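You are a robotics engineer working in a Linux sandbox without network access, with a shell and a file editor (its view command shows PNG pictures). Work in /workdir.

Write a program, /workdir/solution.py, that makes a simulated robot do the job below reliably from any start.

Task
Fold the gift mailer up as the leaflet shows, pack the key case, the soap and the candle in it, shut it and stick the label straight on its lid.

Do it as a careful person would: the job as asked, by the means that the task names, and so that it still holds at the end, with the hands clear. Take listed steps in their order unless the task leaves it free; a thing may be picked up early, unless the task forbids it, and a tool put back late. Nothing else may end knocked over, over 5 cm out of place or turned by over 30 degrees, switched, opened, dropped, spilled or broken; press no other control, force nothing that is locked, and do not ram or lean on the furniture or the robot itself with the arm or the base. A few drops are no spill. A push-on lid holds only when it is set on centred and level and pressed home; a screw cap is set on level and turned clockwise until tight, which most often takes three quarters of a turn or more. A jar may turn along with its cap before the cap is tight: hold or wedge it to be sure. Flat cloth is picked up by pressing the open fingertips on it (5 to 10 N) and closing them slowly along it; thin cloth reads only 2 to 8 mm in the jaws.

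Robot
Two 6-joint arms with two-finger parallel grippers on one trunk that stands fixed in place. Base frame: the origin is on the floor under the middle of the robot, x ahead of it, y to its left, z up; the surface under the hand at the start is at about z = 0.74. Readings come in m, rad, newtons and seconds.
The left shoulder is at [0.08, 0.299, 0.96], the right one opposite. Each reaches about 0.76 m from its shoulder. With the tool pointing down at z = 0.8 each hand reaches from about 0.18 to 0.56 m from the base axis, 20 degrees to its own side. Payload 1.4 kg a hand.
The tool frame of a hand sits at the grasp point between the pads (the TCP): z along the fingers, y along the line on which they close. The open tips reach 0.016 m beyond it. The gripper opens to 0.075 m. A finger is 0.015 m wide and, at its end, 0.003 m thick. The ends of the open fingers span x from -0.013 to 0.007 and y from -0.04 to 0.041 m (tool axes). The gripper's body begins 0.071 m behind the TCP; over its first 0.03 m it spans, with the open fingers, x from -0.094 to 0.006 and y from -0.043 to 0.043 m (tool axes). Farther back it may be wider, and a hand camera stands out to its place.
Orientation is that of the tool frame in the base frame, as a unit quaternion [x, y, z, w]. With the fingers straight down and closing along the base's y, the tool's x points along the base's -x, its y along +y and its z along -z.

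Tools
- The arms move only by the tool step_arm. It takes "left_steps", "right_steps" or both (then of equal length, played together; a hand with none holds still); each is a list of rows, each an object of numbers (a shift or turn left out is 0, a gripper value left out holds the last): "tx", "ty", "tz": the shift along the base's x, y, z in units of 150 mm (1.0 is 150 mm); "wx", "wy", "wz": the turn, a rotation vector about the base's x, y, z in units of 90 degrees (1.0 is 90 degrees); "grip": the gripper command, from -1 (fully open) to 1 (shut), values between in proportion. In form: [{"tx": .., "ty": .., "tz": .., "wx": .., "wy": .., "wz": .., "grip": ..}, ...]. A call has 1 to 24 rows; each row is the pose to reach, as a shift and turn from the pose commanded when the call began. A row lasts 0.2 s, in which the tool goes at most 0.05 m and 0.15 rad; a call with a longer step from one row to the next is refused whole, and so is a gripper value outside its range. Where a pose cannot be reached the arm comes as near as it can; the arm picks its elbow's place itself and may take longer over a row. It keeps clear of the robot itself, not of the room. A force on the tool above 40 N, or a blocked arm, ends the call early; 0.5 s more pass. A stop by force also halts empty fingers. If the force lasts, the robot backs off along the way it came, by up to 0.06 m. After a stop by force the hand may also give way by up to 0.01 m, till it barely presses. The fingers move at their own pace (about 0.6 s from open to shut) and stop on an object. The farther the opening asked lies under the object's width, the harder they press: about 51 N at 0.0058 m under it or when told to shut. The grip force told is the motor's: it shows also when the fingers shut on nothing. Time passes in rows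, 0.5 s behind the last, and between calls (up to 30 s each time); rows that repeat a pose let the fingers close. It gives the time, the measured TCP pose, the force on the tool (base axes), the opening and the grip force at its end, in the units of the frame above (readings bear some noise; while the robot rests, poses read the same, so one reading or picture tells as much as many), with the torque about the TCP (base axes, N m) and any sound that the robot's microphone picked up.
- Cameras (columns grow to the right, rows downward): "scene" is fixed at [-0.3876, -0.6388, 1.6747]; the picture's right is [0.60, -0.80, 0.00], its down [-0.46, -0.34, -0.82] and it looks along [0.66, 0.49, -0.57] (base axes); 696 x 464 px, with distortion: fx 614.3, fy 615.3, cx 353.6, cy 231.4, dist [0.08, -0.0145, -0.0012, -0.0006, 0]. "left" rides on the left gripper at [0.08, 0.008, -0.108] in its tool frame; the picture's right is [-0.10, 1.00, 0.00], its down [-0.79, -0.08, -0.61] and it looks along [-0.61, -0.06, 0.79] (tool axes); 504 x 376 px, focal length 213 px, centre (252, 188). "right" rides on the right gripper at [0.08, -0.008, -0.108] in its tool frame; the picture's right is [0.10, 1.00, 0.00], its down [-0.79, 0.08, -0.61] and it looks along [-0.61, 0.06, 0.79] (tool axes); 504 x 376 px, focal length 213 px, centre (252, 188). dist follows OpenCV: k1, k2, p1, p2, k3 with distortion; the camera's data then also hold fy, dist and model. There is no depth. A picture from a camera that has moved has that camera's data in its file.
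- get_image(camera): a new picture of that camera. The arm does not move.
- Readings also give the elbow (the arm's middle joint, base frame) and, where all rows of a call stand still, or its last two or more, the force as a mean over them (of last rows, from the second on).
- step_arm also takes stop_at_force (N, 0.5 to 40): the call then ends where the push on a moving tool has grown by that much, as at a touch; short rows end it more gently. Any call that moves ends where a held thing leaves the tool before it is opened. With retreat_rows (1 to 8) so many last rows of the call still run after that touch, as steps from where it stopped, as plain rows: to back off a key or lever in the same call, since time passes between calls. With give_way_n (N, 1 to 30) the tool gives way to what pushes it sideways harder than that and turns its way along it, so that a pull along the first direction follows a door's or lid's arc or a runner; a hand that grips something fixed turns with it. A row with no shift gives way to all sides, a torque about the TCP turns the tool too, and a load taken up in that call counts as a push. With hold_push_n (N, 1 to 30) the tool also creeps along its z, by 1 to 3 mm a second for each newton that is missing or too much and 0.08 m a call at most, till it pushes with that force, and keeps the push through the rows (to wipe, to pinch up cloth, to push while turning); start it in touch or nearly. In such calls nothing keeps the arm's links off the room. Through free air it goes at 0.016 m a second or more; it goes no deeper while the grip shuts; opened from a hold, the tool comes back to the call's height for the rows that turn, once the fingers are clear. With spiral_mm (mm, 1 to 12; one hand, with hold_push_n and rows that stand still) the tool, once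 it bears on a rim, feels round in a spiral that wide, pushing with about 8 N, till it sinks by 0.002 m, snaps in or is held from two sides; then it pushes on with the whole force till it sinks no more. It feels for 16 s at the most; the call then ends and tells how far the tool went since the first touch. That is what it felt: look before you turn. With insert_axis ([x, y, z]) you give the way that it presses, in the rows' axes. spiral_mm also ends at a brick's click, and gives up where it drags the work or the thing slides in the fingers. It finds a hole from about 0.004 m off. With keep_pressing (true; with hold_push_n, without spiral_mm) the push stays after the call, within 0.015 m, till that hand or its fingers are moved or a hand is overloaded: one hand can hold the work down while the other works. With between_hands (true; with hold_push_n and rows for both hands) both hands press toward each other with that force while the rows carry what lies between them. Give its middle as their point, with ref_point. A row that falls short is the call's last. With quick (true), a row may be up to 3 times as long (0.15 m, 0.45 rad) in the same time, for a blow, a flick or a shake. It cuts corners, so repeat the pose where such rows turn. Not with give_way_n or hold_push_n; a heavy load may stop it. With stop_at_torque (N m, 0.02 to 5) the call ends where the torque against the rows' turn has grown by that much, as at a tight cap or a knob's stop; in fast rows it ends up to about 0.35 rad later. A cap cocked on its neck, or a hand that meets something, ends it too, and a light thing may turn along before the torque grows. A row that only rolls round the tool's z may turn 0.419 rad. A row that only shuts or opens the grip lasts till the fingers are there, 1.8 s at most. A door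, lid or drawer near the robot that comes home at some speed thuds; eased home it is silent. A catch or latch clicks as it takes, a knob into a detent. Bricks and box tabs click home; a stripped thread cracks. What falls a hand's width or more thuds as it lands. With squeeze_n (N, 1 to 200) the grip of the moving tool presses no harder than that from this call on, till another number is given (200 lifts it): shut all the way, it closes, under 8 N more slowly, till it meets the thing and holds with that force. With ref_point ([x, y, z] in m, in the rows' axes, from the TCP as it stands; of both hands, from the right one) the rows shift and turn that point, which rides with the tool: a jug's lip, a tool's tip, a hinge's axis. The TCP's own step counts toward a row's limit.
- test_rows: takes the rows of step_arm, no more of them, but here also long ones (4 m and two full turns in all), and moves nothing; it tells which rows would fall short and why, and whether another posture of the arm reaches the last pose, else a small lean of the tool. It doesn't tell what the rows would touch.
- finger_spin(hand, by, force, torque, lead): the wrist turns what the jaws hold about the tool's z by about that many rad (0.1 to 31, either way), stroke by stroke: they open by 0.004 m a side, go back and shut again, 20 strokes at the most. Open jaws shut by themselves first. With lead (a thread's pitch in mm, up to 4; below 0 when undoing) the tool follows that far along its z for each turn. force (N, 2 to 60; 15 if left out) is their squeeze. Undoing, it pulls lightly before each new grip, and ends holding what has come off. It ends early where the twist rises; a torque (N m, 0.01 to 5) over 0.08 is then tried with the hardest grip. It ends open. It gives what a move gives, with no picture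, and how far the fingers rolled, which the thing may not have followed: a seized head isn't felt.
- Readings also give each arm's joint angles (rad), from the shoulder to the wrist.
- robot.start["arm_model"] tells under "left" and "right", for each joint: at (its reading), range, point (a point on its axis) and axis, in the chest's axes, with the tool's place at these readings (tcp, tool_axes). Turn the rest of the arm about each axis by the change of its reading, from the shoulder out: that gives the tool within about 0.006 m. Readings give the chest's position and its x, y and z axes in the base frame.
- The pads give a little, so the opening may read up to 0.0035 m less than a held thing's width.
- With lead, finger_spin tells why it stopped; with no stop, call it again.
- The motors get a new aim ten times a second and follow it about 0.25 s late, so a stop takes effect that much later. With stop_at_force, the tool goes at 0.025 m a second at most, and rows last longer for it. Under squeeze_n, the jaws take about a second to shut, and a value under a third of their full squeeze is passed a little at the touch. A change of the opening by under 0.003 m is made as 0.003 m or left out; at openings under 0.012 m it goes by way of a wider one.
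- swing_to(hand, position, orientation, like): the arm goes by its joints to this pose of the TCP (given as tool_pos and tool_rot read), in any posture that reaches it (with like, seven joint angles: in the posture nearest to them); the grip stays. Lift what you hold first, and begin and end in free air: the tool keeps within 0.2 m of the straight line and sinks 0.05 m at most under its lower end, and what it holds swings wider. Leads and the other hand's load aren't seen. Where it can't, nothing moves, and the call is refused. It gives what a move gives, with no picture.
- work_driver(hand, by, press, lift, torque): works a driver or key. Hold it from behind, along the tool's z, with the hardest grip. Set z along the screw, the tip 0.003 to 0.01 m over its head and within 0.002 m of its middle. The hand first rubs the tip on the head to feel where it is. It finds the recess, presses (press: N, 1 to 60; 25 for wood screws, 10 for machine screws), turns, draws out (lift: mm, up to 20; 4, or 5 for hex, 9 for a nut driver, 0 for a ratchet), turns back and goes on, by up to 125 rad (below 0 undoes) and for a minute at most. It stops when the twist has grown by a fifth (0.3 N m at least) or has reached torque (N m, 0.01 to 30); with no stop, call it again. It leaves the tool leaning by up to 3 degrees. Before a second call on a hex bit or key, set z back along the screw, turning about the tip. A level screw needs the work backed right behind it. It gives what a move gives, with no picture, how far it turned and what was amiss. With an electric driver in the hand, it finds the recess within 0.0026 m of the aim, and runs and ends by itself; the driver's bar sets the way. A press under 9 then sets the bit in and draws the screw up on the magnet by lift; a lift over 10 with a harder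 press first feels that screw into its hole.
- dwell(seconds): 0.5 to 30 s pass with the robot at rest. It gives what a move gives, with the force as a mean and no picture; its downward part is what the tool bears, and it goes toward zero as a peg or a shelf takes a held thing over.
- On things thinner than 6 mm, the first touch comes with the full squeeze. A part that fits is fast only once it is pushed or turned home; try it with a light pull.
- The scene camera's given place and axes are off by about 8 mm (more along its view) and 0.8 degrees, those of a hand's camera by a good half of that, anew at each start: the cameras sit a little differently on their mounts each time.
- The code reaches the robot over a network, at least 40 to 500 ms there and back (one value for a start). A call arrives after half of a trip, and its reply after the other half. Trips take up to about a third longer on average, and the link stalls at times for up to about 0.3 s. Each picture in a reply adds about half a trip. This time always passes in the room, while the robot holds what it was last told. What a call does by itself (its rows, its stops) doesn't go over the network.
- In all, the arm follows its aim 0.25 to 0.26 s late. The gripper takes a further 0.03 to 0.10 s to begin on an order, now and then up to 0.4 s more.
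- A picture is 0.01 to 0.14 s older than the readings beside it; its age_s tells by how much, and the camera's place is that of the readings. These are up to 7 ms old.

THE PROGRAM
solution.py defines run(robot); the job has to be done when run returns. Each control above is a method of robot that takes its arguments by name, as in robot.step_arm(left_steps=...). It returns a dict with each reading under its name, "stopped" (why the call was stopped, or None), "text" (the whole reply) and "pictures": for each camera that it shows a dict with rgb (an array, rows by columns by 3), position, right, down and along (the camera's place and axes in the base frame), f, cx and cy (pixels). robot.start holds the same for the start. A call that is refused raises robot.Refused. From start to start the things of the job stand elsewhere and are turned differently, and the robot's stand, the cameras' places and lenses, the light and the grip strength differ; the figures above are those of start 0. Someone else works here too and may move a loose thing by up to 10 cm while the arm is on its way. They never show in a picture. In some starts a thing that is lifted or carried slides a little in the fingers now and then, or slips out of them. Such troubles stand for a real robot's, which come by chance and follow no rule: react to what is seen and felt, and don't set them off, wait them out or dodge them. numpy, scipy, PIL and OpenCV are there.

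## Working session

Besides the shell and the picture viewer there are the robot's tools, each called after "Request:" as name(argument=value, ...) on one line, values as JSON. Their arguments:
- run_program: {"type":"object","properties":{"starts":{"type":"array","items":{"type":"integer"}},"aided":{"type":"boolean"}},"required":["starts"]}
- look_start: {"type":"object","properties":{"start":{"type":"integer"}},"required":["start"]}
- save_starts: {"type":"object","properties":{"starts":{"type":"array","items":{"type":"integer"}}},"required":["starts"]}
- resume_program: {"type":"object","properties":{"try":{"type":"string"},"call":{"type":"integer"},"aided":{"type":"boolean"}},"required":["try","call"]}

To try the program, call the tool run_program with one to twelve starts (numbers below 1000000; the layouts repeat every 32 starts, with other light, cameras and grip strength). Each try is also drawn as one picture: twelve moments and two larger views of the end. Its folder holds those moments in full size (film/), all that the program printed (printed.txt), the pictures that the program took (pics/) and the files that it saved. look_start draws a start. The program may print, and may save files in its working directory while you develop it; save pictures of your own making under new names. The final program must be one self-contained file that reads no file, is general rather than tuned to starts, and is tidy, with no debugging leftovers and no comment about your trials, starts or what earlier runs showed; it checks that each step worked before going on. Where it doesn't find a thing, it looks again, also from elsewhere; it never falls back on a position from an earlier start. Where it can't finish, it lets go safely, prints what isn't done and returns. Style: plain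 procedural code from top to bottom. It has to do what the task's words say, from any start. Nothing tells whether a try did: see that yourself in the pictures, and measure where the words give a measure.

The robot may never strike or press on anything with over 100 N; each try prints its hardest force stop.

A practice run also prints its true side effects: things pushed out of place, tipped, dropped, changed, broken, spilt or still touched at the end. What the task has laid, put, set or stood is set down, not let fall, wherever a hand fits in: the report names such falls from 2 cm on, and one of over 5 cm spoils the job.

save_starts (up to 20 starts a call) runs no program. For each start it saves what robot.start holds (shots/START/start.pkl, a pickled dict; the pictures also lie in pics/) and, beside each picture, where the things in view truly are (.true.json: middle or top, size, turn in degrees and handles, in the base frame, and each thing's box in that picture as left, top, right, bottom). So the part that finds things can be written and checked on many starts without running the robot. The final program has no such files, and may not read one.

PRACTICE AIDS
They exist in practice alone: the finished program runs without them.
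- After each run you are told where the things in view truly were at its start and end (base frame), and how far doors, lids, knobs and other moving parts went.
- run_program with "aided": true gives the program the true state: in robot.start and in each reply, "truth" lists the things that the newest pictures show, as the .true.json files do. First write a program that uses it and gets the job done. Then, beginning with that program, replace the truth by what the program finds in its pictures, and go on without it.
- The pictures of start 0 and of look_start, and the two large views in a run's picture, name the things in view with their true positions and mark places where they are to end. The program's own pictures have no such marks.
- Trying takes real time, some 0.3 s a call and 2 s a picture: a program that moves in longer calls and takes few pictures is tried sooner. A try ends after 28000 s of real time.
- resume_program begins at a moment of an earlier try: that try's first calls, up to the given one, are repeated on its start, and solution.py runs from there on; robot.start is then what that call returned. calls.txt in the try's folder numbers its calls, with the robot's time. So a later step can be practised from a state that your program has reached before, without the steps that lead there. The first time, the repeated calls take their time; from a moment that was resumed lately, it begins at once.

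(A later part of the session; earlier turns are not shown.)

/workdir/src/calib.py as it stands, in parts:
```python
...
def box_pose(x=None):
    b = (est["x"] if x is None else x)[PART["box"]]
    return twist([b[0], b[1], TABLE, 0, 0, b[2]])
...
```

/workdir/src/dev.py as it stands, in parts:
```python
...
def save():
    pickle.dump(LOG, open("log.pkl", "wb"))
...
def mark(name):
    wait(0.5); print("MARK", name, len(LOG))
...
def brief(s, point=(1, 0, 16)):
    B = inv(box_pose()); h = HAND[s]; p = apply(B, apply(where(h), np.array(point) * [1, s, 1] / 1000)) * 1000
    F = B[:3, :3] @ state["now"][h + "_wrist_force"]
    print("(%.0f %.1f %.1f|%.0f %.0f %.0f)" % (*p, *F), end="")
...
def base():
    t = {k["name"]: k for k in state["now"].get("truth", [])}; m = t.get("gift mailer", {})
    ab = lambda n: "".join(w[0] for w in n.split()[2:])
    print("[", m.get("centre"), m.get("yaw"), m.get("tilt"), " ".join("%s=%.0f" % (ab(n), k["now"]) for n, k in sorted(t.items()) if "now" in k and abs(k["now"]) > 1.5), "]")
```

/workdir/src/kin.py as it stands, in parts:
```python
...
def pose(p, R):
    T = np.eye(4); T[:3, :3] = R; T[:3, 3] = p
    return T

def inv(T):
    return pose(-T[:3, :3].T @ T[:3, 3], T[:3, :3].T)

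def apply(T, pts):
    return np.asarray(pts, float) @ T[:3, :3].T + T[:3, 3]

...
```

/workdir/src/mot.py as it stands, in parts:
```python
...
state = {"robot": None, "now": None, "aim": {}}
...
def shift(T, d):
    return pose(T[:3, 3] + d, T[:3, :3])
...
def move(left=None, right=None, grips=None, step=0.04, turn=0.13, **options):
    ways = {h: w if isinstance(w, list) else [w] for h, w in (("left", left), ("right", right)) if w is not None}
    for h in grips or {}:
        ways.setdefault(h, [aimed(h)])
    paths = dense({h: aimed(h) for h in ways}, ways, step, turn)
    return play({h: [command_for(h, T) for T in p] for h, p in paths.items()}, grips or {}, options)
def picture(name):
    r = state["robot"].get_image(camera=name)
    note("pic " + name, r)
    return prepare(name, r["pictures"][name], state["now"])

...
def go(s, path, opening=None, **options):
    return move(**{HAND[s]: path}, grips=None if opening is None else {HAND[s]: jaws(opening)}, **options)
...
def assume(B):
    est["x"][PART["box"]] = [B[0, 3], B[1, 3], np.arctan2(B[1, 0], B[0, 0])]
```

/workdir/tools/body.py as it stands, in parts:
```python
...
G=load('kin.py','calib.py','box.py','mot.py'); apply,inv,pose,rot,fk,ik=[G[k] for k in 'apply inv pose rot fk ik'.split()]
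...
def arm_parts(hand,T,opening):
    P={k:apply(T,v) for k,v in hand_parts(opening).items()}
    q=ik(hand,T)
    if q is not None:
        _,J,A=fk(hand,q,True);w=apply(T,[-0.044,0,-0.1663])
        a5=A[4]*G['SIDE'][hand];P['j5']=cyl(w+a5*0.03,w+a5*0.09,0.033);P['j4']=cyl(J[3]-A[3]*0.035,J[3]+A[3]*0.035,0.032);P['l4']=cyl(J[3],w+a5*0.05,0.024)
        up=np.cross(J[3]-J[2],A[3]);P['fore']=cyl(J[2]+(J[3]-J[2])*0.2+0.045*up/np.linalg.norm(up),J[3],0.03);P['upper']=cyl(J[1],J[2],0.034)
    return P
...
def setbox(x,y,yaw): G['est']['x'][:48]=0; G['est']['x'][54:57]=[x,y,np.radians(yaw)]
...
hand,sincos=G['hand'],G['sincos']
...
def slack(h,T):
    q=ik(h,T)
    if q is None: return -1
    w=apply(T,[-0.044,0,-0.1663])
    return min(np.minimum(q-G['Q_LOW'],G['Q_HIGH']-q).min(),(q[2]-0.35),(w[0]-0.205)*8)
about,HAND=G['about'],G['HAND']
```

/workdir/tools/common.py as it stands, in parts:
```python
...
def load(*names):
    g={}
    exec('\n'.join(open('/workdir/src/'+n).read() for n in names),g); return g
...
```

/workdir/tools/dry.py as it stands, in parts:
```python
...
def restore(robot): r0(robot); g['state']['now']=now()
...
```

```bash
cd /workdir && cat tools/body.py tools/dry.py tools/common.py tools/m.sh tools/pics.py tools/b.sh tools/ck.py tools/layouts.py; ls runs/029_start9 runs/029_start9/pics; cat start0/pics/000_scene.json
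```

```text
import sys; sys.path.insert(0,'/workdir/tools')
from common import *
from scipy.spatial import ConvexHull, cKDTree
G=load('kin.py','calib.py','box.py','mot.py'); apply,inv,pose,rot,fk,ik=[G[k] for k in 'apply inv pose rot fk ik'.split()]
def boxp(x,y,z): return np.array([(a,b,c) for a in x for b in y for c in z],float)
def cyl(a,b,r,n=12):
    a,b=np.array(a,float),np.array(b,float);d=(b-a)/np.linalg.norm(b-a);u=np.cross(d,[.3,.5,.8]);u/=np.linalg.norm(u);v=np.cross(d,u)
    return np.array([p+r*(np.cos(t)*u+np.sin(t)*v) for p in(a,b) for t in np.arange(n)*2*np.pi/n])
def hand_parts(opening):
    o=opening*500;P={}
    sec=[(16,-5,6,2.5,2.5),(3.5,-19,7,3,4),(-18,-36,6.5,4,10),(-32,-60,6,5,16),(-42,-94,6,6,19),(-58,-94,6,8,22)]
    for s in(1,-1):
        for i,(a,b) in enumerate(zip(sec,sec[1:])):
            P[f'finger{s}_{i}']=np.array([p for z,x0,x1,t0,t1 in(a,b) for p in((x0,s*o,z),(x1,s*o,z),(x0,s*(o+t0),z),(x1,s*(o+t1),z))])
    P['rail']=boxp((-94,6),(-43,43),(-58,-90));P['motor']=cyl((-44,0,-90),(-44,0,-145),29)
    P['wrist']=cyl((-44,0,-145),(-44,0,-195),30)
    P['stalk']=cyl((-20,0,-120),(85,0,-121),6);P['camera']=boxp((76,100),(-16,16),(-104,-130))
    return {k:v/1000 for k,v in P.items()}
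def arm_parts(hand,T,opening):
    P={k:apply(T,v) for k,v in hand_parts(opening).items()}
    q=ik(hand,T)
    if q is not None:
        _,J,A=fk(hand,q,True);w=apply(T,[-0.044,0,-0.1663])
        a5=A[4]*G['SIDE'][hand];P['j5']=cyl(w+a5*0.03,w+a5*0.09,0.033);P['j4']=cyl(J[3]-A[3]*0.035,J[3]+A[3]*0.035,0.032);P['l4']=cyl(J[3],w+a5*0.05,0.024)
        up=np.cross(J[3]-J[2],A[3]);P['fore']=cyl(J[2]+(J[3]-J[2])*0.2+0.045*up/np.linalg.norm(up),J[3],0.03);P['upper']=cyl(J[1],J[2],0.034)
    return P
def draw(im,p,C,parts,col=(0,255,255),sc=1):
    for v in parts.values():
        if (apply(inv(C),v)[:,2]<0.02).any(): continue
        uv=G['project'](p,C,v)*sc+(sc-1)/2
        cv2.polylines(im,[cv2.convexHull((uv*8).astype(np.int32))],True,col,1,cv2.LINE_AA,3)
def overlay(L,i,sc=1):
    e=L[i];n=e[0][4:];r=[k for k in L[:i] if k[0]=='step'][-1][1];G['est'].update(L[-1][4]);p=G['prepare'](n,e[1]['pictures'][n],r);C=G['camera'](p)
    im=cv2.resize(cv2.convertScaleAbs(p['rgb'][...,::-1],alpha=1.8),None,fx=sc,fy=sc,interpolation=cv2.INTER_CUBIC)
    for h in('left','right'):
        if h!=n: draw(im,p,C,arm_parts(h,G['true_tool'](h,np.delete(r[h+'_joint angles'],2)),r[h+'_opening']),sc=sc)
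    return im
def surface(v,step):
    H=ConvexHull(v,qhull_options='QJ');out=[]
    for a,b,c in v[H.simplices]:
        n=int(max(np.linalg.norm(b-a),np.linalg.norm(c-a))/step)+1
        i,j=np.meshgrid(np.arange(n+1),np.arange(n+1));k=i+j<=n
        out.append(a+np.outer(i[k]/n,b-a)+np.outer(j[k]/n,c-a))
    out=np.vstack(out);return out[np.unique(np.round(out/step*1.3).astype(int),axis=0,return_index=True)[1]]
_c={};TILT=[np.eye(4)]
def cloud(hand,T,opening):
    key=round(opening,3)
    if key not in _c:
        _c[key]={}
        for k,v in hand_parts(opening).items():
            n={'finger1':'f+','finger-1':'f-'}.get(k.split('_')[0],k)
            if k.endswith('_0'): n='tip'+n[1]
            _c[key][n]=np.vstack([_c[key].get(n,np.zeros((0,3))),surface(v,0.0015 if k.endswith('_0') else 0.003 if n[0]=='f' else 0.006)])
    out={k:apply(T,v) for k,v in _c[key].items()}
    for k,v in arm_parts(hand,T,opening).items():
        if k in('j5','j4','l4','fore'):
            a,b=v[:12],v[12:];out[k]=np.vstack([a+(b-a)*t for t in np.linspace(0,1,int(np.linalg.norm(b[0]-a[0])/0.01)+2)]+[a*0.5+a.mean(0)*0.5,b*0.5+b.mean(0)*0.5])
    return out
def poly_dist(xy,poly):
    a=np.array(poly)/1000;d=np.roll(a,-1,0)-a;r=xy[:,None]-a
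    t=np.clip((r*d).sum(2)/(d*d).sum(1),0,1);D=np.linalg.norm(r-t[...,None]*d,axis=2).min(1)
    return np.where((d[:,0]*r[...,1]-d[:,1]*r[...,0]>=0).all(1),0,D)
def vs_box(cl,folds,limit=8):
    B=G['box_pose']()@TILT[0];out={}
    names=np.concatenate([[k]*len(v) for k,v in cl.items()]);pts=np.vstack(list(cl.values()))
    for n,T in G['panel_poses'](folds).items():
        v=apply(inv(B@T),pts);k=np.abs(v[:,2]-0.0014)<limit/1000+0.002
        if not k.any(): continue
        d=np.hypot(poly_dist(v[k,:2],G['PANELS'][n][2]),np.maximum(0,np.abs(v[k,2]-0.0014)-0.0013))*1000
        for part in set(names[k][d<limit]): out[f'{part}/{n}']=round(float(d[names[k]==part].min()),0)
    for k,v in cl.items():
        z=(v[:,2].min()-0.74)*1000
        if z<limit and not k.startswith('tip') and not(k[0]=='f' and k[1] in'+-' and z>2): out[k+'/table']=round(z)
    return out
def vs_hand(a,b):
    nb=np.concatenate([[k]*len(v) for k,v in b.items()]);t=cKDTree(np.vstack(list(b.values())));best=(999,'')
    for k,v in a.items():
        d,i=t.query(v,distance_upper_bound=0.08)
        if d.min()*1000<best[0]: best=(round(d.min()*1000),k+'/'+nb[i[d.argmin()]])
    return best
def reach(hand,T):
    q=ik(hand,T)
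    if q is None: return 'UNREACH'
    m=np.minimum(q-G['Q_LOW'],G['Q_HIGH']-q);w=apply(T,[-0.044,0,-0.1663])
    return ('' if m.min()>0.12 else f'J{m.argmin()+1}:{m.min():.2f} ')+('' if q[2]>0.45 else f'straight{q[2]:.2f} ')+('' if w[0]>0.215 else f'wrist x={w[0]:.3f}')
def setbox(x,y,yaw): G['est']['x'][:48]=0; G['est']['x'][54:57]=[x,y,np.radians(yaw)]
def report(tag,folds,left=None,right=None,limit=6):
    cl={h:cloud(h,*v) for h,v in(('left',left),('right',right)) if v};s=f'{tag}:'
    for h,v in(('left',left),('right',right)):
        if v: s+=f' {h[0].upper()}[{reach(h,v[0])} '+' '.join(f'{k}={d:.0f}' for k,d in sorted(vs_box(cl[h],folds,limit).items()))+']'
    if len(cl)==2: s+=' gap %s %s'%vs_hand(cl['left'],cl['right'])
    print(s)
def sketch(folds,left=None,right=None,views=((0,-89),(-90,0),(180,0)),S=1.1,w=520,h=400):
    B=G['box_pose']()@TILT[0];ims=[]
    for az,el in views:
        f=np.array([np.cos(np.radians(el))*np.cos(np.radians(az)),np.cos(np.radians(el))*np.sin(np.radians(az)),np.sin(np.radians(el))]);r=G['unit'](np.cross(f,[0,0,1]));d=np.cross(f,r)
        c=B[:3,3]+[0,0,0.12];U=lambda v:(np.c_[(v-c)@r,(v-c)@d]*1000*S+[w/2,h/2]);items=[]
        for n,T in G['panel_poses'](folds).items():
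            v=apply(B@T,np.c_[np.array(G['PANELS'][n][2])/1000,np.full(len(G['PANELS'][n][2]),0.0014)]);items.append((v,(190,190,90)))
        for hd,v,col in(('left',left,(150,150,255)),('right',right,(150,230,150))):
            if v: items+=[(k,col) for k in arm_parts(hd,*v).values()]
        im=np.full((h,w,3),255,'u1')
        for v,col in sorted(items,key=lambda k:-(k[0]@f).mean()):
            H=cv2.convexHull((U(v)*8).astype(np.int32));o=im.copy();cv2.fillPoly(o,[H],col,cv2.LINE_AA,3);im=cv2.addWeighted(o,.6,im,.4,0);cv2.polylines(im,[H],True,(60,60,60),1,cv2.LINE_AA,3)
        ims.append(im)
    return ims
tool,facing,W=G['tool'],G['facing'],G['on_box']
hand,sincos=G['hand'],G['sincos']
def rep(tag,folds,*hs,limit=6):
    report(tag,folds,limit=limit,**{G['HAND'][s]:(T,o/1000) for s,T,o in hs})
def sk(folds,*hs,**k): return sketch(folds,**{G['HAND'][s]:(T,o/1000) for s,T,o in hs},**k)
def slack(h,T):
    q=ik(h,T)
    if q is None: return -1
    w=apply(T,[-0.044,0,-0.1663])
    return min(np.minimum(q-G['Q_LOW'],G['Q_HIGH']-q).min(),(q[2]-0.35),(w[0]-0.205)*8)
about,HAND=G['about'],G['HAND']
import sys; sys.path.insert(0,'/workdir/tools')
import body, numpy as np, inspect, io, contextlib
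from scipy.spatial.transform import Rotation as Rot
g={};exec(compile(open('/workdir/solution.py').read(),'solution.py','exec'),g)
op={'left':0.0,'right':0.0};out=[]
def now():
    r={'stopped':None,'text':'','truth':[],'time':0}
    for h,T in g['state']['aim'].items():
        r.update({h+'_tool_pos':T[:3,3],h+'_tool_rot':Rot.from_matrix(T[:3,:3]).as_quat(),h+'_opening':max(op[h],0.002),h+'_wrist_force':np.zeros(3),h+'_moment':np.zeros(3),h+'_grip_force':0})
    return r
def line(): return [f.lineno for f in inspect.stack() if f.filename=='solution.py'][-1]
def play(paths,grips,options):
    for h,v in grips.items(): op[h]=(1-v)*0.0375
    for h,p in paths.items():
        sl=[body.slack(h,T) for T in p];k=int(np.argmin(sl))
        if sl[k]<0.1: out.append(f'line {line()} {h} slack {sl[k]:.2f} row {k+1}/{len(p)} {body.reach(h,p[k])}')
    n=len(next(iter(paths.values())));best=(999,)
    for i in sorted({*range(0,n,4),n-1}):
        T={h:paths[h][i] if h in paths else g['state']['aim'][h] for h in op}
        if np.linalg.norm(T['left'][:3,3]-T['right'][:3,3])<0.3: best=min(best,body.vs_hand(*[body.cloud(h,g['true_tool'](h,g['ik'](h,T[h])),round(op[h],2)) for h in op]))
    if best[0]<25: out.append(f'line {line()} hands {best}')
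    for h,p in paths.items(): g['state']['aim'][h]=p[-1]
    g['state']['now']=now();return g['state']['now']
class R:
    start=None
    def dwell(s,**k): return now()
    def swing_to(s,**k): return now()
g.update(play=play)
for n in 'picture fit_flat truth save note look'.split(): g[n]=lambda *a,**k:None
r0=g['restore']
def restore(robot): r0(robot); g['state']['now']=now()
g['restore']=restore
try:
    with contextlib.redirect_stdout(io.StringIO()): g['run'](R())
except Exception as e:
    import traceback;out.append('line %s %r'%([f.lineno for f in traceback.extract_tb(e.__traceback__) if f.filename=='solution.py'][:1],e))
src=open('/workdir/solution.py').read().split('\n')
for o in out:
    print(o)
    try: print('      ',src[int(o.split()[1].strip('[]'))-1].strip()[:110])
    except Exception: pass
print('dry done')
import sys,pickle,json,glob,os
sys.path.insert(0,'/workdir/tools')
from mont import mont
def load(*names):
    g={}
    exec('\n'.join(open('/workdir/src/'+n).read() for n in names),g); return g
import numpy as np
np.set_printoptions(precision=2,suppress=True,linewidth=170)
CEN={'':(0,0),' inside':(0,4),' back wall':(0,86),' front wall':(0,-86),' lid':(0,170.3),' tuck flap':(0,251)}
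for s,n in((-1,' left'),(1,' right')):
    CEN.update({n+' back ear':(107.6*s,84.6),n+' front ear':(107.6*s,-84.6),n+' inner wall':(197.85*s,0),n+' lid wing':(102.2*s,170),n+' outer wall':(122.9*s,0),n+' wall top':(160.9*s,0)})
def true_flat(things):
    A=[];B=[]
    for t in things:
        k=t['name'][11:]
        if t['name'].startswith('gift mailer') and k in CEN: A.append(np.array(CEN[k])/1000);B.append(t.get('centre',t.get('top'))[:2])
    A=np.array(A);B=np.array(B);a=A-A.mean(0);b=B-B.mean(0)
    y=np.arctan2((a[:,0]*b[:,1]-a[:,1]*b[:,0]).sum(),(a*b).sum())
    R=np.array([[np.cos(y),-np.sin(y),0],[np.sin(y),np.cos(y),0],[0,0,1]]);M=np.eye(4);M[:3,:3]=R;M[:2,3]=B.mean(0)-R[:2,:2]@A.mean(0);M[2,3]=0.74
    return M
def start_truth(s): return json.load(open(f'/workdir/shots/{s}/pics/000_scene.true.json'))['things']
import cv2
def scatter(x,y,c=None,w=270,h=140,line=False,title=''):
    im=np.full((h,w,3),255,'u1');x=np.array(x,float);y=np.array(y,float)
    x0,x1,y0,y1=x.min(),x.max()+1e-9,y.min(),y.max()+1e-9
    X=lambda v:int(40+(v-x0)/(x1-x0)*(w-48));Y=lambda v:int(h-16-(v-y0)/(y1-y0)*(h-24))
    if x0<0<x1: cv2.line(im,(X(0),0),(X(0),h),(200,200,200))
    if y0<0<y1: cv2.line(im,(0,Y(0)),(w,Y(0)),(200,200,200))
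    col={'r':(0,0,255),'b':(255,0,0),'g':(0,160,0),'k':(0,0,0)}
    for i in range(len(x)): cv2.circle(im,(X(x[i]),Y(y[i])),2,col[c[i]] if c else (0,0,0),-1)
    for t,p in((f'{y1:.2f}',(0,12)),(f'{y0:.2f}',(0,h-16)),(f'{x0:.2f}',(36,h-3)),(f'{x1:.2f}',(w-40,h-3)),(title,(w//2-30,h-3))): cv2.putText(im,t,p,0,0.35,(0,0,0))
    cv2.rectangle(im,(0,0),(w-1,h-1),(128,128,128));return im
#!/bin/bash
# montage of the last run's pictures: m.sh cols scale [idx...]
cd /workdir; r=$(ls runs | tail -1); c=$1; s=$2; shift 2; python3 tools/pics.py $r $c $s - "$@"
import sys,pickle,cv2
sys.path.insert(0,'/workdir/tools')
from mont import mont
# usage: pics.py RUN cols scale [crop x0,y0,x1,y1|-] idx...   (idx into the run's pictures; none = all)
L=pickle.load(open(f'/workdir/runs/{sys.argv[1]}/log.pkl','rb'));cols=int(sys.argv[2]);sc=float(sys.argv[3]);crop=sys.argv[4]
ims=[]
for i,e in enumerate(L):
    if e[0].startswith('pic'):
        im=e[1]['pictures'][e[0][4:]]['rgb'][...,::-1]
        if crop!='-': x0,y0,x1,y1=map(int,crop.split(','));im=im[y0:y1,x0:x1]
        im=cv2.resize(cv2.convertScaleAbs(im,alpha=1.3),None,fx=sc,fy=sc,interpolation=cv2.INTER_CUBIC if sc>1 else cv2.INTER_AREA)
        cv2.putText(im,f'{len(ims)}:{i+1} {e[0][4:]}',(3,12),0,0.45,(0,255,255),1);ims.append(im)
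print(len(ims),'pictures')
if sys.argv[5:]: ims=[ims[int(k)] for k in sys.argv[5:]]
cv2.imwrite('/workdir/tmp/m.png',mont(ims,cols))
#!/bin/bash
# build solution.py from the named source parts
cd /workdir/src; cat "$@" > ../solution.py; cd ..; python3 -m py_compile solution.py && echo built
import sys,pickle,base64,zlib
run,n=sys.argv[1],int(sys.argv[2])
L=pickle.load(open(f'/workdir/runs/{run}/log.pkl','rb'));e=L[n-1]
assert e[0]=='step',e[0]
open('/workdir/src/saved.py','w').write('SAVED = %r\n'%base64.b64encode(zlib.compress(pickle.dumps((e[2],e[4],n)))).decode())
import sys; sys.path.insert(0,'/workdir/tools')
from common import *
g=load('kin.py','calib.py');ims=[]
def rect(t,c=None):
    a=np.radians(t['yaw']);R=np.array([[np.cos(a),-np.sin(a)],[np.sin(a),np.cos(a)]]);s=np.array(t['size'][:2])/2
    return np.array(t.get('centre'))[:2]+(np.array([(1,1),(-1,1),(-1,-1),(1,-1)])*s)@R.T
for s in range(32):
    th={}
    for f in glob.glob(f'/workdir/shots/{s}/pics/*.true.json'):
        for t in json.load(open(f))['things']: th[t['name']]=t
    M=true_flat(th.values());im=np.full((200,280,3),255,'u1');U=lambda p:np.round(np.c_[140-(p[:,1]-0.03)*250,200-p[:,0]*250]).astype(np.int32)
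    cv2.fillPoly(im,[U(g['BLANK']@M[:2,:2].T+M[:2,3])],(170,170,60))
    for n,c in(('key case',(0,0,160)),('soap',(0,180,0)),('candle',(0,180,220)),('label',(90,90,90))):
        if n in th: cv2.fillPoly(im,[U(rect(th[n]))],c)
    for y in(.3,-.3): cv2.circle(im,tuple(map(int,U(np.array([[.06,y]]))[0])),int(.49*250),(200,200,200))
    cv2.line(im,(0,150),(280,150),(0,0,255));cv2.rectangle(im,(0,0),(279,199),(0,0,0))
    cv2.putText(im,f'{s}: {M[0,3]:.2f} {M[1,3]:.2f} {np.degrees(np.arctan2(M[1,0],M[0,0])):.0f}',(3,14),0,0.5,(0,0,0));ims.append(im)
cv2.imwrite('/workdir/tmp/m.png',mont(ims,6))
runs/029_start9:
calls.txt
film
film.png
log.pkl
pics
printed.txt
solution.py

runs/029_start9/pics:
069_right.json
069_right.png
072_right.json
072_right.png
075_right.json
075_right.png
084_scene.json
084_scene.png
087_left.json
087_left.png
101_scene.json
101_scene.png
111_scene.json
111_scene.png
123_scene.json
123_scene.png
{"position": [-0.3876, -0.6388, 1.6747], "right": [0.5957, -0.8032, 0.0], "down": [-0.46, -0.3412, -0.8198], "along": [0.6584, 0.4884, -0.5727], "f": 614.3, "cx": 353.6, "cy": 231.4, "fy": 615.3, "dist": [0.08, -0.0145, -0.0012, -0.0006, 0], "model": "radial", "age_s": 0.056}
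```

View /workdir/start0/pics/000_scene.png

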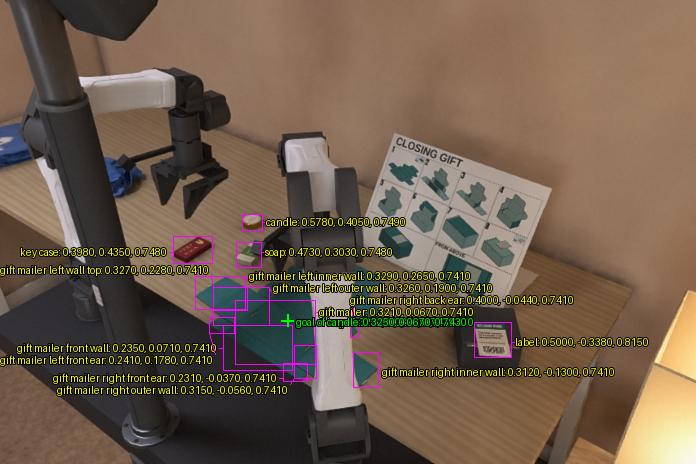

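```bash
cd /workdir && python3 tools/layouts.py && python3 - <<'E'
import pickle
L=pickle.load(open('/workdir/runs/029_start9/log.pkl','rb'))
e=[k for k in L if k[0]=='step'][3]
for t in e[1]['truth']: print(t)
print(e[1].keys()); print(e[1]['text'][:1500])
E
```

```text
{'name': 'gift mailer', 'centre': [0.412, 0.051, 0.848], 'size': [0.176, 0.103, 0.003], 'yaw': -92.0, 'tilt': 30, 'foot_top_z': [0.804, 0.893]}
{'name': 'key case', 'centre': [0.653, 0.314, 0.748], 'size': [0.085, 0.048, 0.017], 'yaw': 112.0, 'tilt': 0, 'foot_top_z': [0.74, 0.757]}
{'name': 'gift mailer inside', 'top': [0.417, 0.05, 0.848], 'size': [0.132, 0.076], 'yaw': -92.0}
{'name': 'soap', 'centre': [0.425, 0.365, 0.748], 'size': [0.075, 0.046, 0.017], 'yaw': 13.0, 'tilt': 0, 'foot_top_z': [0.74, 0.757]}
{'name': 'candle', 'centre': [0.485, 0.252, 0.749], 'size': [0.054, 0.054, 0.018], 'yaw': -59.0, 'tilt': 0, 'foot_top_z': [0.74, 0.758]}
{'name': 'label', 'centre': [0.29, -0.354, 0.815], 'size': [0.06, 0.09, 0.0], 'yaw': -105.0, 'tilt': 0, 'foot_top_z': [0.814, 0.816]}
{'name': 'gift mailer left inner wall', 'centre': [0.43, 0.235, 0.913], 'handles': [[0.435, 0.256, 0.927]], 'moves': 'turns', 'axis': [0.89, 0.07, -0.44], 'pivot': [0.423, 0.207, 0.895], 'now': 7.8, 'shut_open': [90.0, 0.0]}
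{'name': 'gift mailer left wall top', 'centre': [0.423, 0.204, 0.893], 'moves': 'turns', 'axis': [0.89, 0.07, -0.44], 'pivot': [0.422, 0.201, 0.892], 'now': 7.8, 'shut_open': [90.0, 0.0]}
{'name': 'gift mailer right front ear', 'centre': [0.332, -0.06, 0.86], 'handles': [[0.335, -0.076, 0.855]], 'moves': 'turns', 'axis': [-0.89, -0.07, 0.44], 'pivot': [0.331, -0.038, 0.867], 'now': 0.0, 'shut_open': [90.0, 0.0]}
{'name': 'gift mailer front wall', 'centre': [0.336, 0.045, 0.886], 'moves': 'turns', 'axis': [0.04, 0.97, 0.23], 'pivot': [0.366, 0.047, 0.871], 'now': 0.1, 'shut_open': [90.0, 0.0]}
{'name': 'gift mailer left outer wall', 'centre': [0.419, 0.169, 0.88], 'moves': 'turns', 'axis': [0.89, 0.07, -0.44], 'pivot': [0.416, 0.136, 0.869], 'now': 6.3, 'shut_open': [90.0, 0.0]}
{'name': 'gift mailer left back ear', 'centre': [0.494, 0.16, 0.839], 'handles': [[0.491, 0.176, 0.844]], 'moves': 'turns', 'axis': [0.93, 0.05, -0.36], 'pivot': [0.495, 0.138, 0.833], 'now': 0.0, 'shut_open': [90.0, 0.0]}
{'name': 'gift mailer right outer wall', 'centre': [0.408, -0.069, 0.82], 'moves': 'turns', 'axis': [-0.89, -0.07, 0.44], 'pivot': [0.409, -0.035, 0.828], 'now': 0.4, 'shut_open': [90.0, 0.0]}
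{'name': 'gift mailer left front ear', 'centre': [0.341, 0.149, 0.911], 'handles': [[0.345, 0.166, 0.913]], 'moves': 'turns', 'axis': [0.89, 0.07, -0.44], 'pivot': [0.338, 0.127, 0.907], 'now': 0.0, 'shut_open': [90.0, 0.0]}
{'name': 'gift mailer right wall top', 'centre': [0.406, -0.106, 0.811], 'moves': 'turns', 'axis': [-0.89, -0.07, 0.44], 'pivot': [0.406, -0.102, 0.812], 'now': 0.1, 'shut_open': [90.0, 0.0]}
{'name': 'gift mailer right inner wall', 'centre': [0.405, -0.142, 0.803], 'handles': [[0.404, -0.167, 0.797]], 'moves': 'turns', 'axis': [-0.89, -0.07, 0.44], 'pivot': [0.406, -0.109, 0.81], 'now': 0.0, 'shut_open': [90.0, 0.0]}
dict_keys(['stopped', 'text', 'time', 'left_tool_pos', 'left_tool_rot', 'left_wrist_force', 'left_moment', 'left_opening', 'left_grip_force', 'left_joint angles', 'left_elbow', 'right_tool_pos', 'right_tool_rot', 'right_wrist_force', 'right_moment', 'right_opening', 'right_grip_force', 'right_joint angles', 'right_elbow', "right joints allow a turn about the tool's z of", 'chest position', 'chest axes', 'truth', 'pictures'])
time: 79.5
left_tool_pos: [0.452, 0.2545, 0.9169]
left_tool_rot: [-0.211, 0.892, -0.399, -0.043]
left_wrist_force: [-1.0, -0.5, 0.6]
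left_moment: [-0.02, -0.18, 0.02]
left_opening: 0.002
left_grip_force: 57.9
left_joint angles: [-0.215, 0.703, 0.0, 1.382, 1.152, 0.75, 0.208]
left_elbow: [0.247, 0.3408, 1.1609]
right_tool_pos: [0.3352, -0.0245, 0.9291]
right_tool_rot: [0.686, -0.485, 0.004, -0.542]
right_wrist_force: [1.3, 0.8, -0.3]
right_moment: [-0.03, 0.05, -0.01]
right_opening: 0.0
right_grip_force: 40.9
right_joint angles: [0.838, -0.105, 0.0, 2.663, -0.56, 1.47, -1.007]
right_elbow: [0.055, -0.3059, 1.2231]
right joints allow a turn about the tool's z of: [3.142, -1.047]
chest position: [0.0, 0.0001, 0.9601]
chest axes: [[1.0, 0.0, 0.0], [0.0, 1.0, 0.0], [0.0, 0.0, 1.0]]
```

View /workdir/tmp/m.png

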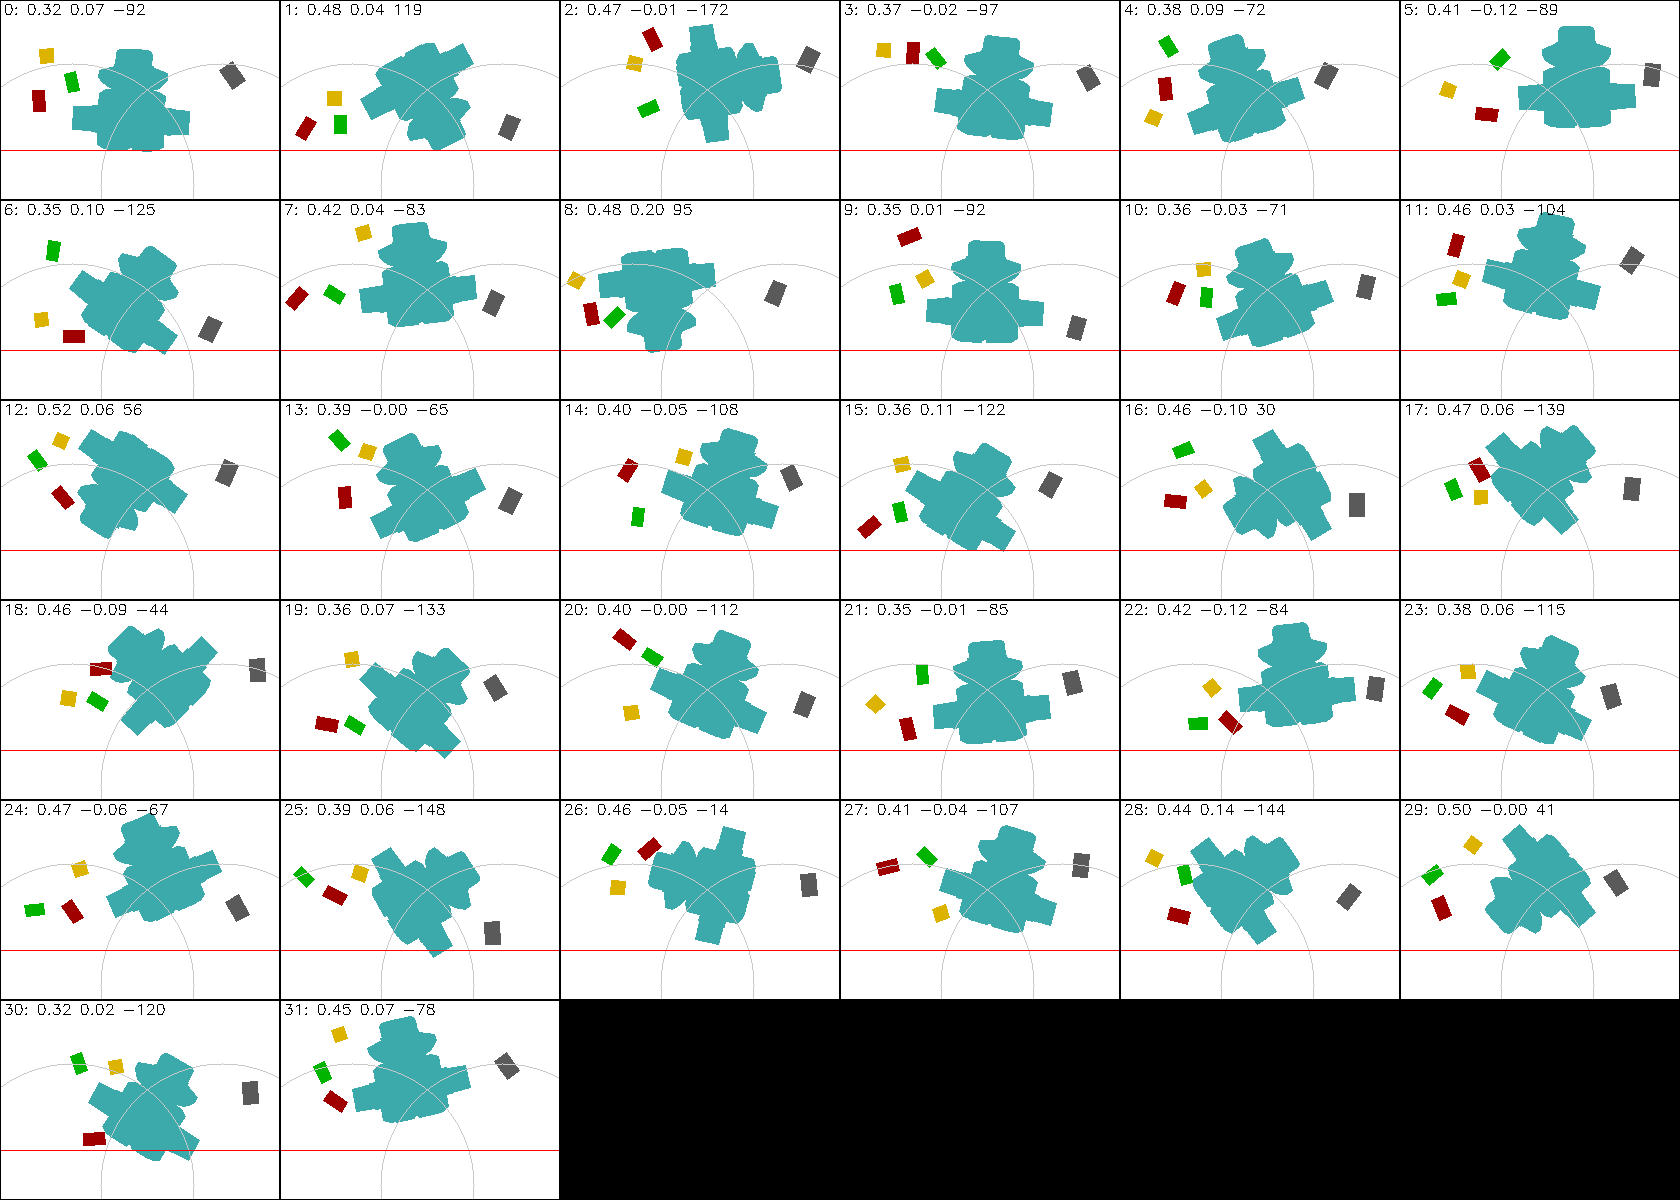

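```bash
cd /workdir
python3 - <<'E'
import sys; sys.path.insert(0,'/workdir/tools')
from body import *
import pickle
for run in ('027_start9','028_start9','029_start9'):
    L=pickle.load(open(f'/workdir/runs/{run}/log.pkl','rb'));mn={}
    for e in L:
        for t in e[1].get('truth',[]):
            if 'now' in t: mn[t['name'][12:]]=min(mn.get(t['name'][12:],9),t['now'])
    print(run,{k:v for k,v in mn.items() if v<-0.2})
L=pickle.load(open('/workdir/runs/029_start9/log.pkl','rb'))
e=[k for k in L if k[0]=='step'][3];G['est'].update(e[4]);r=e[1]
T=G['true_tool']('left',np.delete(r['left_joint angles'],2))
t=[k for k in r['truth'] if k['name'].endswith('left inner wall')][0]
print('pivot in tool',apply(inv(T),t['pivot'])*1000,'centre',apply(inv(T),t['centre'])*1000,'axis',T[:3,:3].T@t['axis'])
setbox(.39,.03,-90)
g=hand(-1,(208,22,1.4),-90,20,-90);B=G['box_pose']()
print('model',apply(inv(g)@B,[[-.1641,0,.0014],[-.1978,0,.0014]])*1000,(inv(g)@B)[:3,1])
place=G['place']
res=[]
for x in (.37,.39,.41):
  for y in (.03,.09):
    for yaw in (-90,-80,-70,-60):
      for th in (16,22,28):
        for f in (0,10,20):
          setbox(x,y,yaw);B=G['box_pose']()
          M=about([.231,.046,0],[-176,237,0],th)
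          if apply(M,[0,0,0])[2]<0: M=inv(M)
          Lh=B@M@inv(B)@hand(-1,(208,22,1.4),-90,20,-90)
          Rh=B@M@about([0,-.1,.0014],[-1,0,0],f)@inv(B)@hand(1,(50,-99.5,1.4),0,42,90)
          R0=Rh@pose([0,0,-.04],np.eye(3))
          low=min(v[:,2].min() for v in arm_parts('right',R0,0.06).values())-.74
          res.append((round(min(slack('left',Lh),slack('right',Rh),slack('right',R0)),2),x,y,yaw,th,f,round(slack('left',Lh),2),round(slack('right',R0),2),round(low,3),round(apply(B@M,[[.055,.283,0],[-.055,.283,0]])[:,0].max(),3)))
for r in sorted(res)[::-1][:25]: print(r)
E
```

```text
027_start9 {}
028_start9 {'front wall': -1.5, 'back wall': -0.5}
029_start9 {'back wall': -0.7}
pivot in tool [39.96  3.74 48.47] centre [27.91  4.32 16.67] axis [-0.93  0.    0.35]
model [[36.69 -0.   49.73]
 [25.16 -0.   18.06]] [-0.94  0.    0.34]
(np.float64(0.28), 0.41, 0.03, -60, 28, 20, np.float64(0.31), np.float64(0.28), np.float64(0.06), np.float64(0.683))
(np.float64(0.19), 0.39, 0.03, -60, 28, 20, np.float64(0.24), np.float64(0.23), np.float64(0.06), np.float64(0.663))
(np.float64(0.17), 0.41, 0.09, -60, 28, 20, np.float64(0.45), np.float64(0.22), np.float64(0.06), np.float64(0.683))
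(np.float64(0.11), 0.41, 0.03, -60, 22, 20, np.float64(0.14), np.float64(0.25), np.float64(0.049), np.float64(0.683))
(np.float64(0.09), 0.39, 0.09, -60, 28, 20, np.float64(0.37), np.float64(0.14), np.float64(0.06), np.float64(0.663))
(np.float64(0.09), 0.37, 0.03, -60, 28, 20, np.float64(0.19), np.float64(0.15), np.float64(0.06), np.float64(0.643))
(np.float64(0.05), 0.41, 0.09, -60, 22, 20, np.float64(0.31), np.float64(0.07), np.float64(0.049), np.float64(0.683))
(np.float64(0.01), 0.39, 0.03, -60, 22, 20, np.float64(0.07), np.float64(0.17), np.float64(0.049), np.float64(0.663))
(np.float64(0.01), 0.37, 0.09, -60, 28, 20, np.float64(0.21), np.float64(0.05), np.float64(0.06), np.float64(0.643))
(np.float64(-0.04), 0.39, 0.09, -60, 22, 20, np.float64(0.2), np.float64(-0.03), np.float64(0.049), np.float64(0.663))
(np.float64(-0.05), 0.41, 0.03, -60, 16, 20, np.float64(-0.01), np.float64(0.1), np.float64(0.037), np.float64(0.683))
(np.float64(-0.09), 0.41, 0.09, -60, 16, 20, np.float64(0.23), np.float64(-0.09), np.float64(0.037), np.float64(0.683))
(np.float64(-0.09), 0.41, 0.03, -70, 28, 20, np.float64(0.58), np.float64(-0.07), np.float64(0.06), np.float64(0.695))
(np.float64(-0.1), 0.41, 0.09, -70, 28, 20, np.float64(0.48), np.float64(-0.1), np.float64(0.06), np.float64(0.695))
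(np.float64(-0.12), 0.37, 0.03, -60, 22, 20, np.float64(0.01), np.float64(0.09), np.float64(0.049), np.float64(0.643))
(np.float64(-0.15), 0.37, 0.09, -60, 22, 20, np.float64(0.04), np.float64(-0.15), np.float64(0.049), np.float64(0.643))
(np.float64(-0.18), 0.39, 0.03, -60, 16, 20, np.float64(-0.07), np.float64(-0.03), np.float64(0.037), np.float64(0.663))
(np.float64(-0.19), 0.39, 0.09, -70, 28, 20, np.float64(0.47), np.float64(-0.19), np.float64(0.06), np.float64(0.675))
(np.float64(-0.19), 0.39, 0.03, -70, 28, 20, np.float64(0.52), np.float64(-0.19), np.float64(0.06), np.float64(0.675))
(np.float64(-0.21), 0.39, 0.09, -60, 16, 20, np.float64(0.07), np.float64(-0.21), np.float64(0.037), np.float64(0.663))
(np.float64(-0.25), 0.41, 0.09, -70, 22, 20, np.float64(0.37), np.float64(-0.25), np.float64(0.049), np.float64(0.695))
(np.float64(-0.27), 0.41, 0.09, -80, 28, 20, np.float64(0.44), np.float64(-0.27), np.float64(0.06), np.float64(0.698))
(np.float64(-0.3), 0.41, 0.03, -60, 28, 10, np.float64(0.31), np.float64(-0.29), np.float64(0.051), np.float64(0.683))
(np.float64(-0.3), 0.41, 0.03, -70, 22, 20, np.float64(0.44), np.float64(-0.3), np.float64(0.049), np.float64(0.695))
(np.float64(-0.3), 0.37, 0.09, -70, 28, 20, np.float64(0.46), np.float64(-0.3), np.float64(0.06), np.float64(0.655))
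```

```bash
cd /workdir && python3 - <<'E'
import sys; sys.path.insert(0,'/workdir/tools')
from body import *
res=[]
for x in (.33,.36,.39):
  for y in (.03,.09):
    for yaw in (-100,-90,-80,-70):
      for th in (30,40,50,60):
       for ro in (0,10,20):
        for f in (0,10):
          setbox(x,y,yaw);B=G['box_pose']()
          M=about([.055,.283,0],[-1,0,0],th)@about([.055,0,0],[0,1,0],ro)
          Lh=B@M@inv(B)@hand(-1,(208,22,1.4),-90,20,-90)
          Rh=B@M@about([0,-.1,.0014],[-1,0,0],f)@inv(B)@hand(1,(50,-99.5,1.4),0,42,90)
          R0=Rh@pose([0,0,-.04],np.eye(3))
          res.append([round(float(v),2) for v in (min(slack('left',Lh),slack('right',Rh),slack('right',R0)),x,y,yaw,th,ro,f,slack('left',Lh),slack('right',R0),apply(B@M,[.231,.046,0])[2]-.74)])
for th in (30,40,50,60):
  for r in [r for r in sorted(res)[::-1] if r[4]==th and r[6]==0][:5]: print(r)
E
```

```text
[0.23, 0.39, 0.09, -70.0, 30.0, 10.0, 0.0, 0.28, 0.23, 0.09]
[0.23, 0.39, 0.03, -70.0, 30.0, 0.0, 0.0, 0.23, 0.3, 0.12]
[0.19, 0.39, 0.03, -70.0, 30.0, 10.0, 0.0, 0.32, 0.19, 0.09]
[0.14, 0.39, 0.09, -70.0, 30.0, 20.0, 0.0, 0.43, 0.14, 0.07]
[0.14, 0.39, 0.09, -70.0, 30.0, 0.0, 0.0, 0.14, 0.3, 0.12]
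[0.45, 0.39, 0.03, -70.0, 40.0, 20.0, 0.0, 0.45, 0.53, 0.11]
[0.33, 0.39, 0.03, -70.0, 40.0, 10.0, 0.0, 0.33, 0.64, 0.13]
[0.33, 0.36, 0.09, -70.0, 40.0, 10.0, 0.0, 0.33, 0.4, 0.13]
[0.32, 0.39, 0.09, -70.0, 40.0, 10.0, 0.0, 0.32, 0.64, 0.13]
[0.32, 0.39, 0.03, -80.0, 40.0, 10.0, 0.0, 0.32, 0.36, 0.13]
[0.35, 0.36, 0.03, -80.0, 50.0, 10.0, 0.0, 0.35, 0.66, 0.16]
[0.35, 0.33, 0.03, -80.0, 50.0, 10.0, 0.0, 0.35, 0.42, 0.16]
[0.34, 0.39, 0.03, -70.0, 50.0, 10.0, 0.0, 0.34, 0.81, 0.16]
[0.34, 0.39, 0.03, -80.0, 50.0, 10.0, 0.0, 0.34, 0.9, 0.16]
[0.34, 0.36, 0.03, -70.0, 50.0, 10.0, 0.0, 0.34, 0.84, 0.16]
[0.36, 0.33, 0.03, -70.0, 60.0, 10.0, 0.0, 0.36, 0.72, 0.19]
[0.35, 0.39, 0.03, -70.0, 60.0, 10.0, 0.0, 0.35, 0.61, 0.19]
[0.35, 0.36, 0.03, -70.0, 60.0, 10.0, 0.0, 0.35, 0.68, 0.19]
[0.29, 0.33, 0.09, -70.0, 60.0, 0.0, 0.0, 0.29, 0.53, 0.21]
[0.28, 0.39, 0.03, -70.0, 60.0, 0.0, 0.0, 0.28, 0.31, 0.21]
```

```bash
cd /workdir && cat > src/p1.py <<'E'
def run(robot):
  try:
    restore(robot); globals()["CHECK"] = True
    back = lambda b: about([0, .0515, .0014], [-1, 0, 0], b)
    def held(M, f, B=None):
        B0 = box_pose()
        return (B0 if B is None else B) @ M @ about([0, -.0515, .0014], [-1, 0, 0], f) @ inv(B0) @ hand(1, (50, -99.5, 1.4), 0, 42, 90)
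    B1 = place(0.37, 0.04, -75); assume(B1)
    M = about([.055, .283, 0], [-1, 0, 0], 45) @ about([.055, 0, 0], [0, 1, 0], 10)
    A = B1 @ M @ inv(B1) @ hand(-1, (208, 22, 1.4), -90, 20, -90)
    G = held(M, 0); back_off = pose([0, 0, -0.05], np.eye(3))
    move(left=A, step=0.02); base(); print("want", apply(B1 @ M, [[0, 0, 0], [0, -.086, 0]]) * 1000); part("front wall")
    go(1, G @ back_off, 70); picture("right")
    go(1, G, step=0.02); picture("right")
    go(1, G, 0); base(); print(state["now"]["right_opening"]); picture("right")
    go(-1, A, 30); go(-1, [A @ back_off, shift(A @ back_off, [0, 0, 0.03])]); base()
    B2 = place(0.39, 0.03, -105)
    go(1, [held(about([.055, .283, 0], [-1, 0, 0], 22), 25, place(0.38, 0.04, -80)), held(about([.055, .283, 0], [-1, 0, 0], 6), 55, place(0.39, 0.04, -85)), held(np.eye(4), 70, place(0.395, 0.035, -90)), held(np.eye(4), 70, B2)], step=0.015, turn=0.08); assume(B2); picture("scene"); base()
    pin = lambda z: hand(-1, (-5, 88, z), 0, 35, -5)
    go(-1, [pin(100), pin(20)], 0); picture("left"); go(-1, pin(-4), step=0.006); brief(-1); mark("pinned")
    for b, f in ((15, 58), (30, 45), (48, 27), (65, 10)):
        go(1, held(back(b), f), step=0.008); brief(1); brief(-1); base()
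    picture("scene")
    go(-1, [pin(15), hand(-1, (100, 95, 50), 0, 35, -5), hand(-1, (290, 70, 60), 0, 35, 5), hand(-1, (300, -30, 130), -30, 25, 10)]); base()
    for b, f in ((85, 8), (106, 6), (90, 10)):
        go(1, held(back(b), f), step=0.008); brief(1); base()
    picture("scene")
    go(1, [held(back(b), f) for b, f in ((60, 20), (30, 45), (0, 70))], step=0.01); base()
    for f in (90, 105, 90):
        go(1, held(np.eye(4), f), step=0.008, turn=0.06); brief(1); base()
    mark("walls"); picture("scene"); base()
  finally: save()
E
cat >> src/dev.py <<'E'
def part(n):
    t = {k["name"][12:]: k for k in state["now"].get("truth", [])}
    print(n, t.get(n, {}).get("centre"))
E
tools/b.sh kin.py calib.py box.py mot.py dev.py saved.py p1.py && python3 tools/dry.py
```

```text
built
line 471 left slack -0.00 row 10/23 J4:-0.00 
       go(-1, [pin(100), pin(20)], 0); picture("left"); go(-1, pin(-4), step=0.006); brief(-1); mark("pinned")
line 475 left slack 0.01 row 9/14 J6:0.01 
       go(-1, [pin(15), hand(-1, (100, 95, 50), 0, 35, -5), hand(-1, (290, 70, 60), 0, 35, 5), hand(-1, (300, -30, 13
dry done
```

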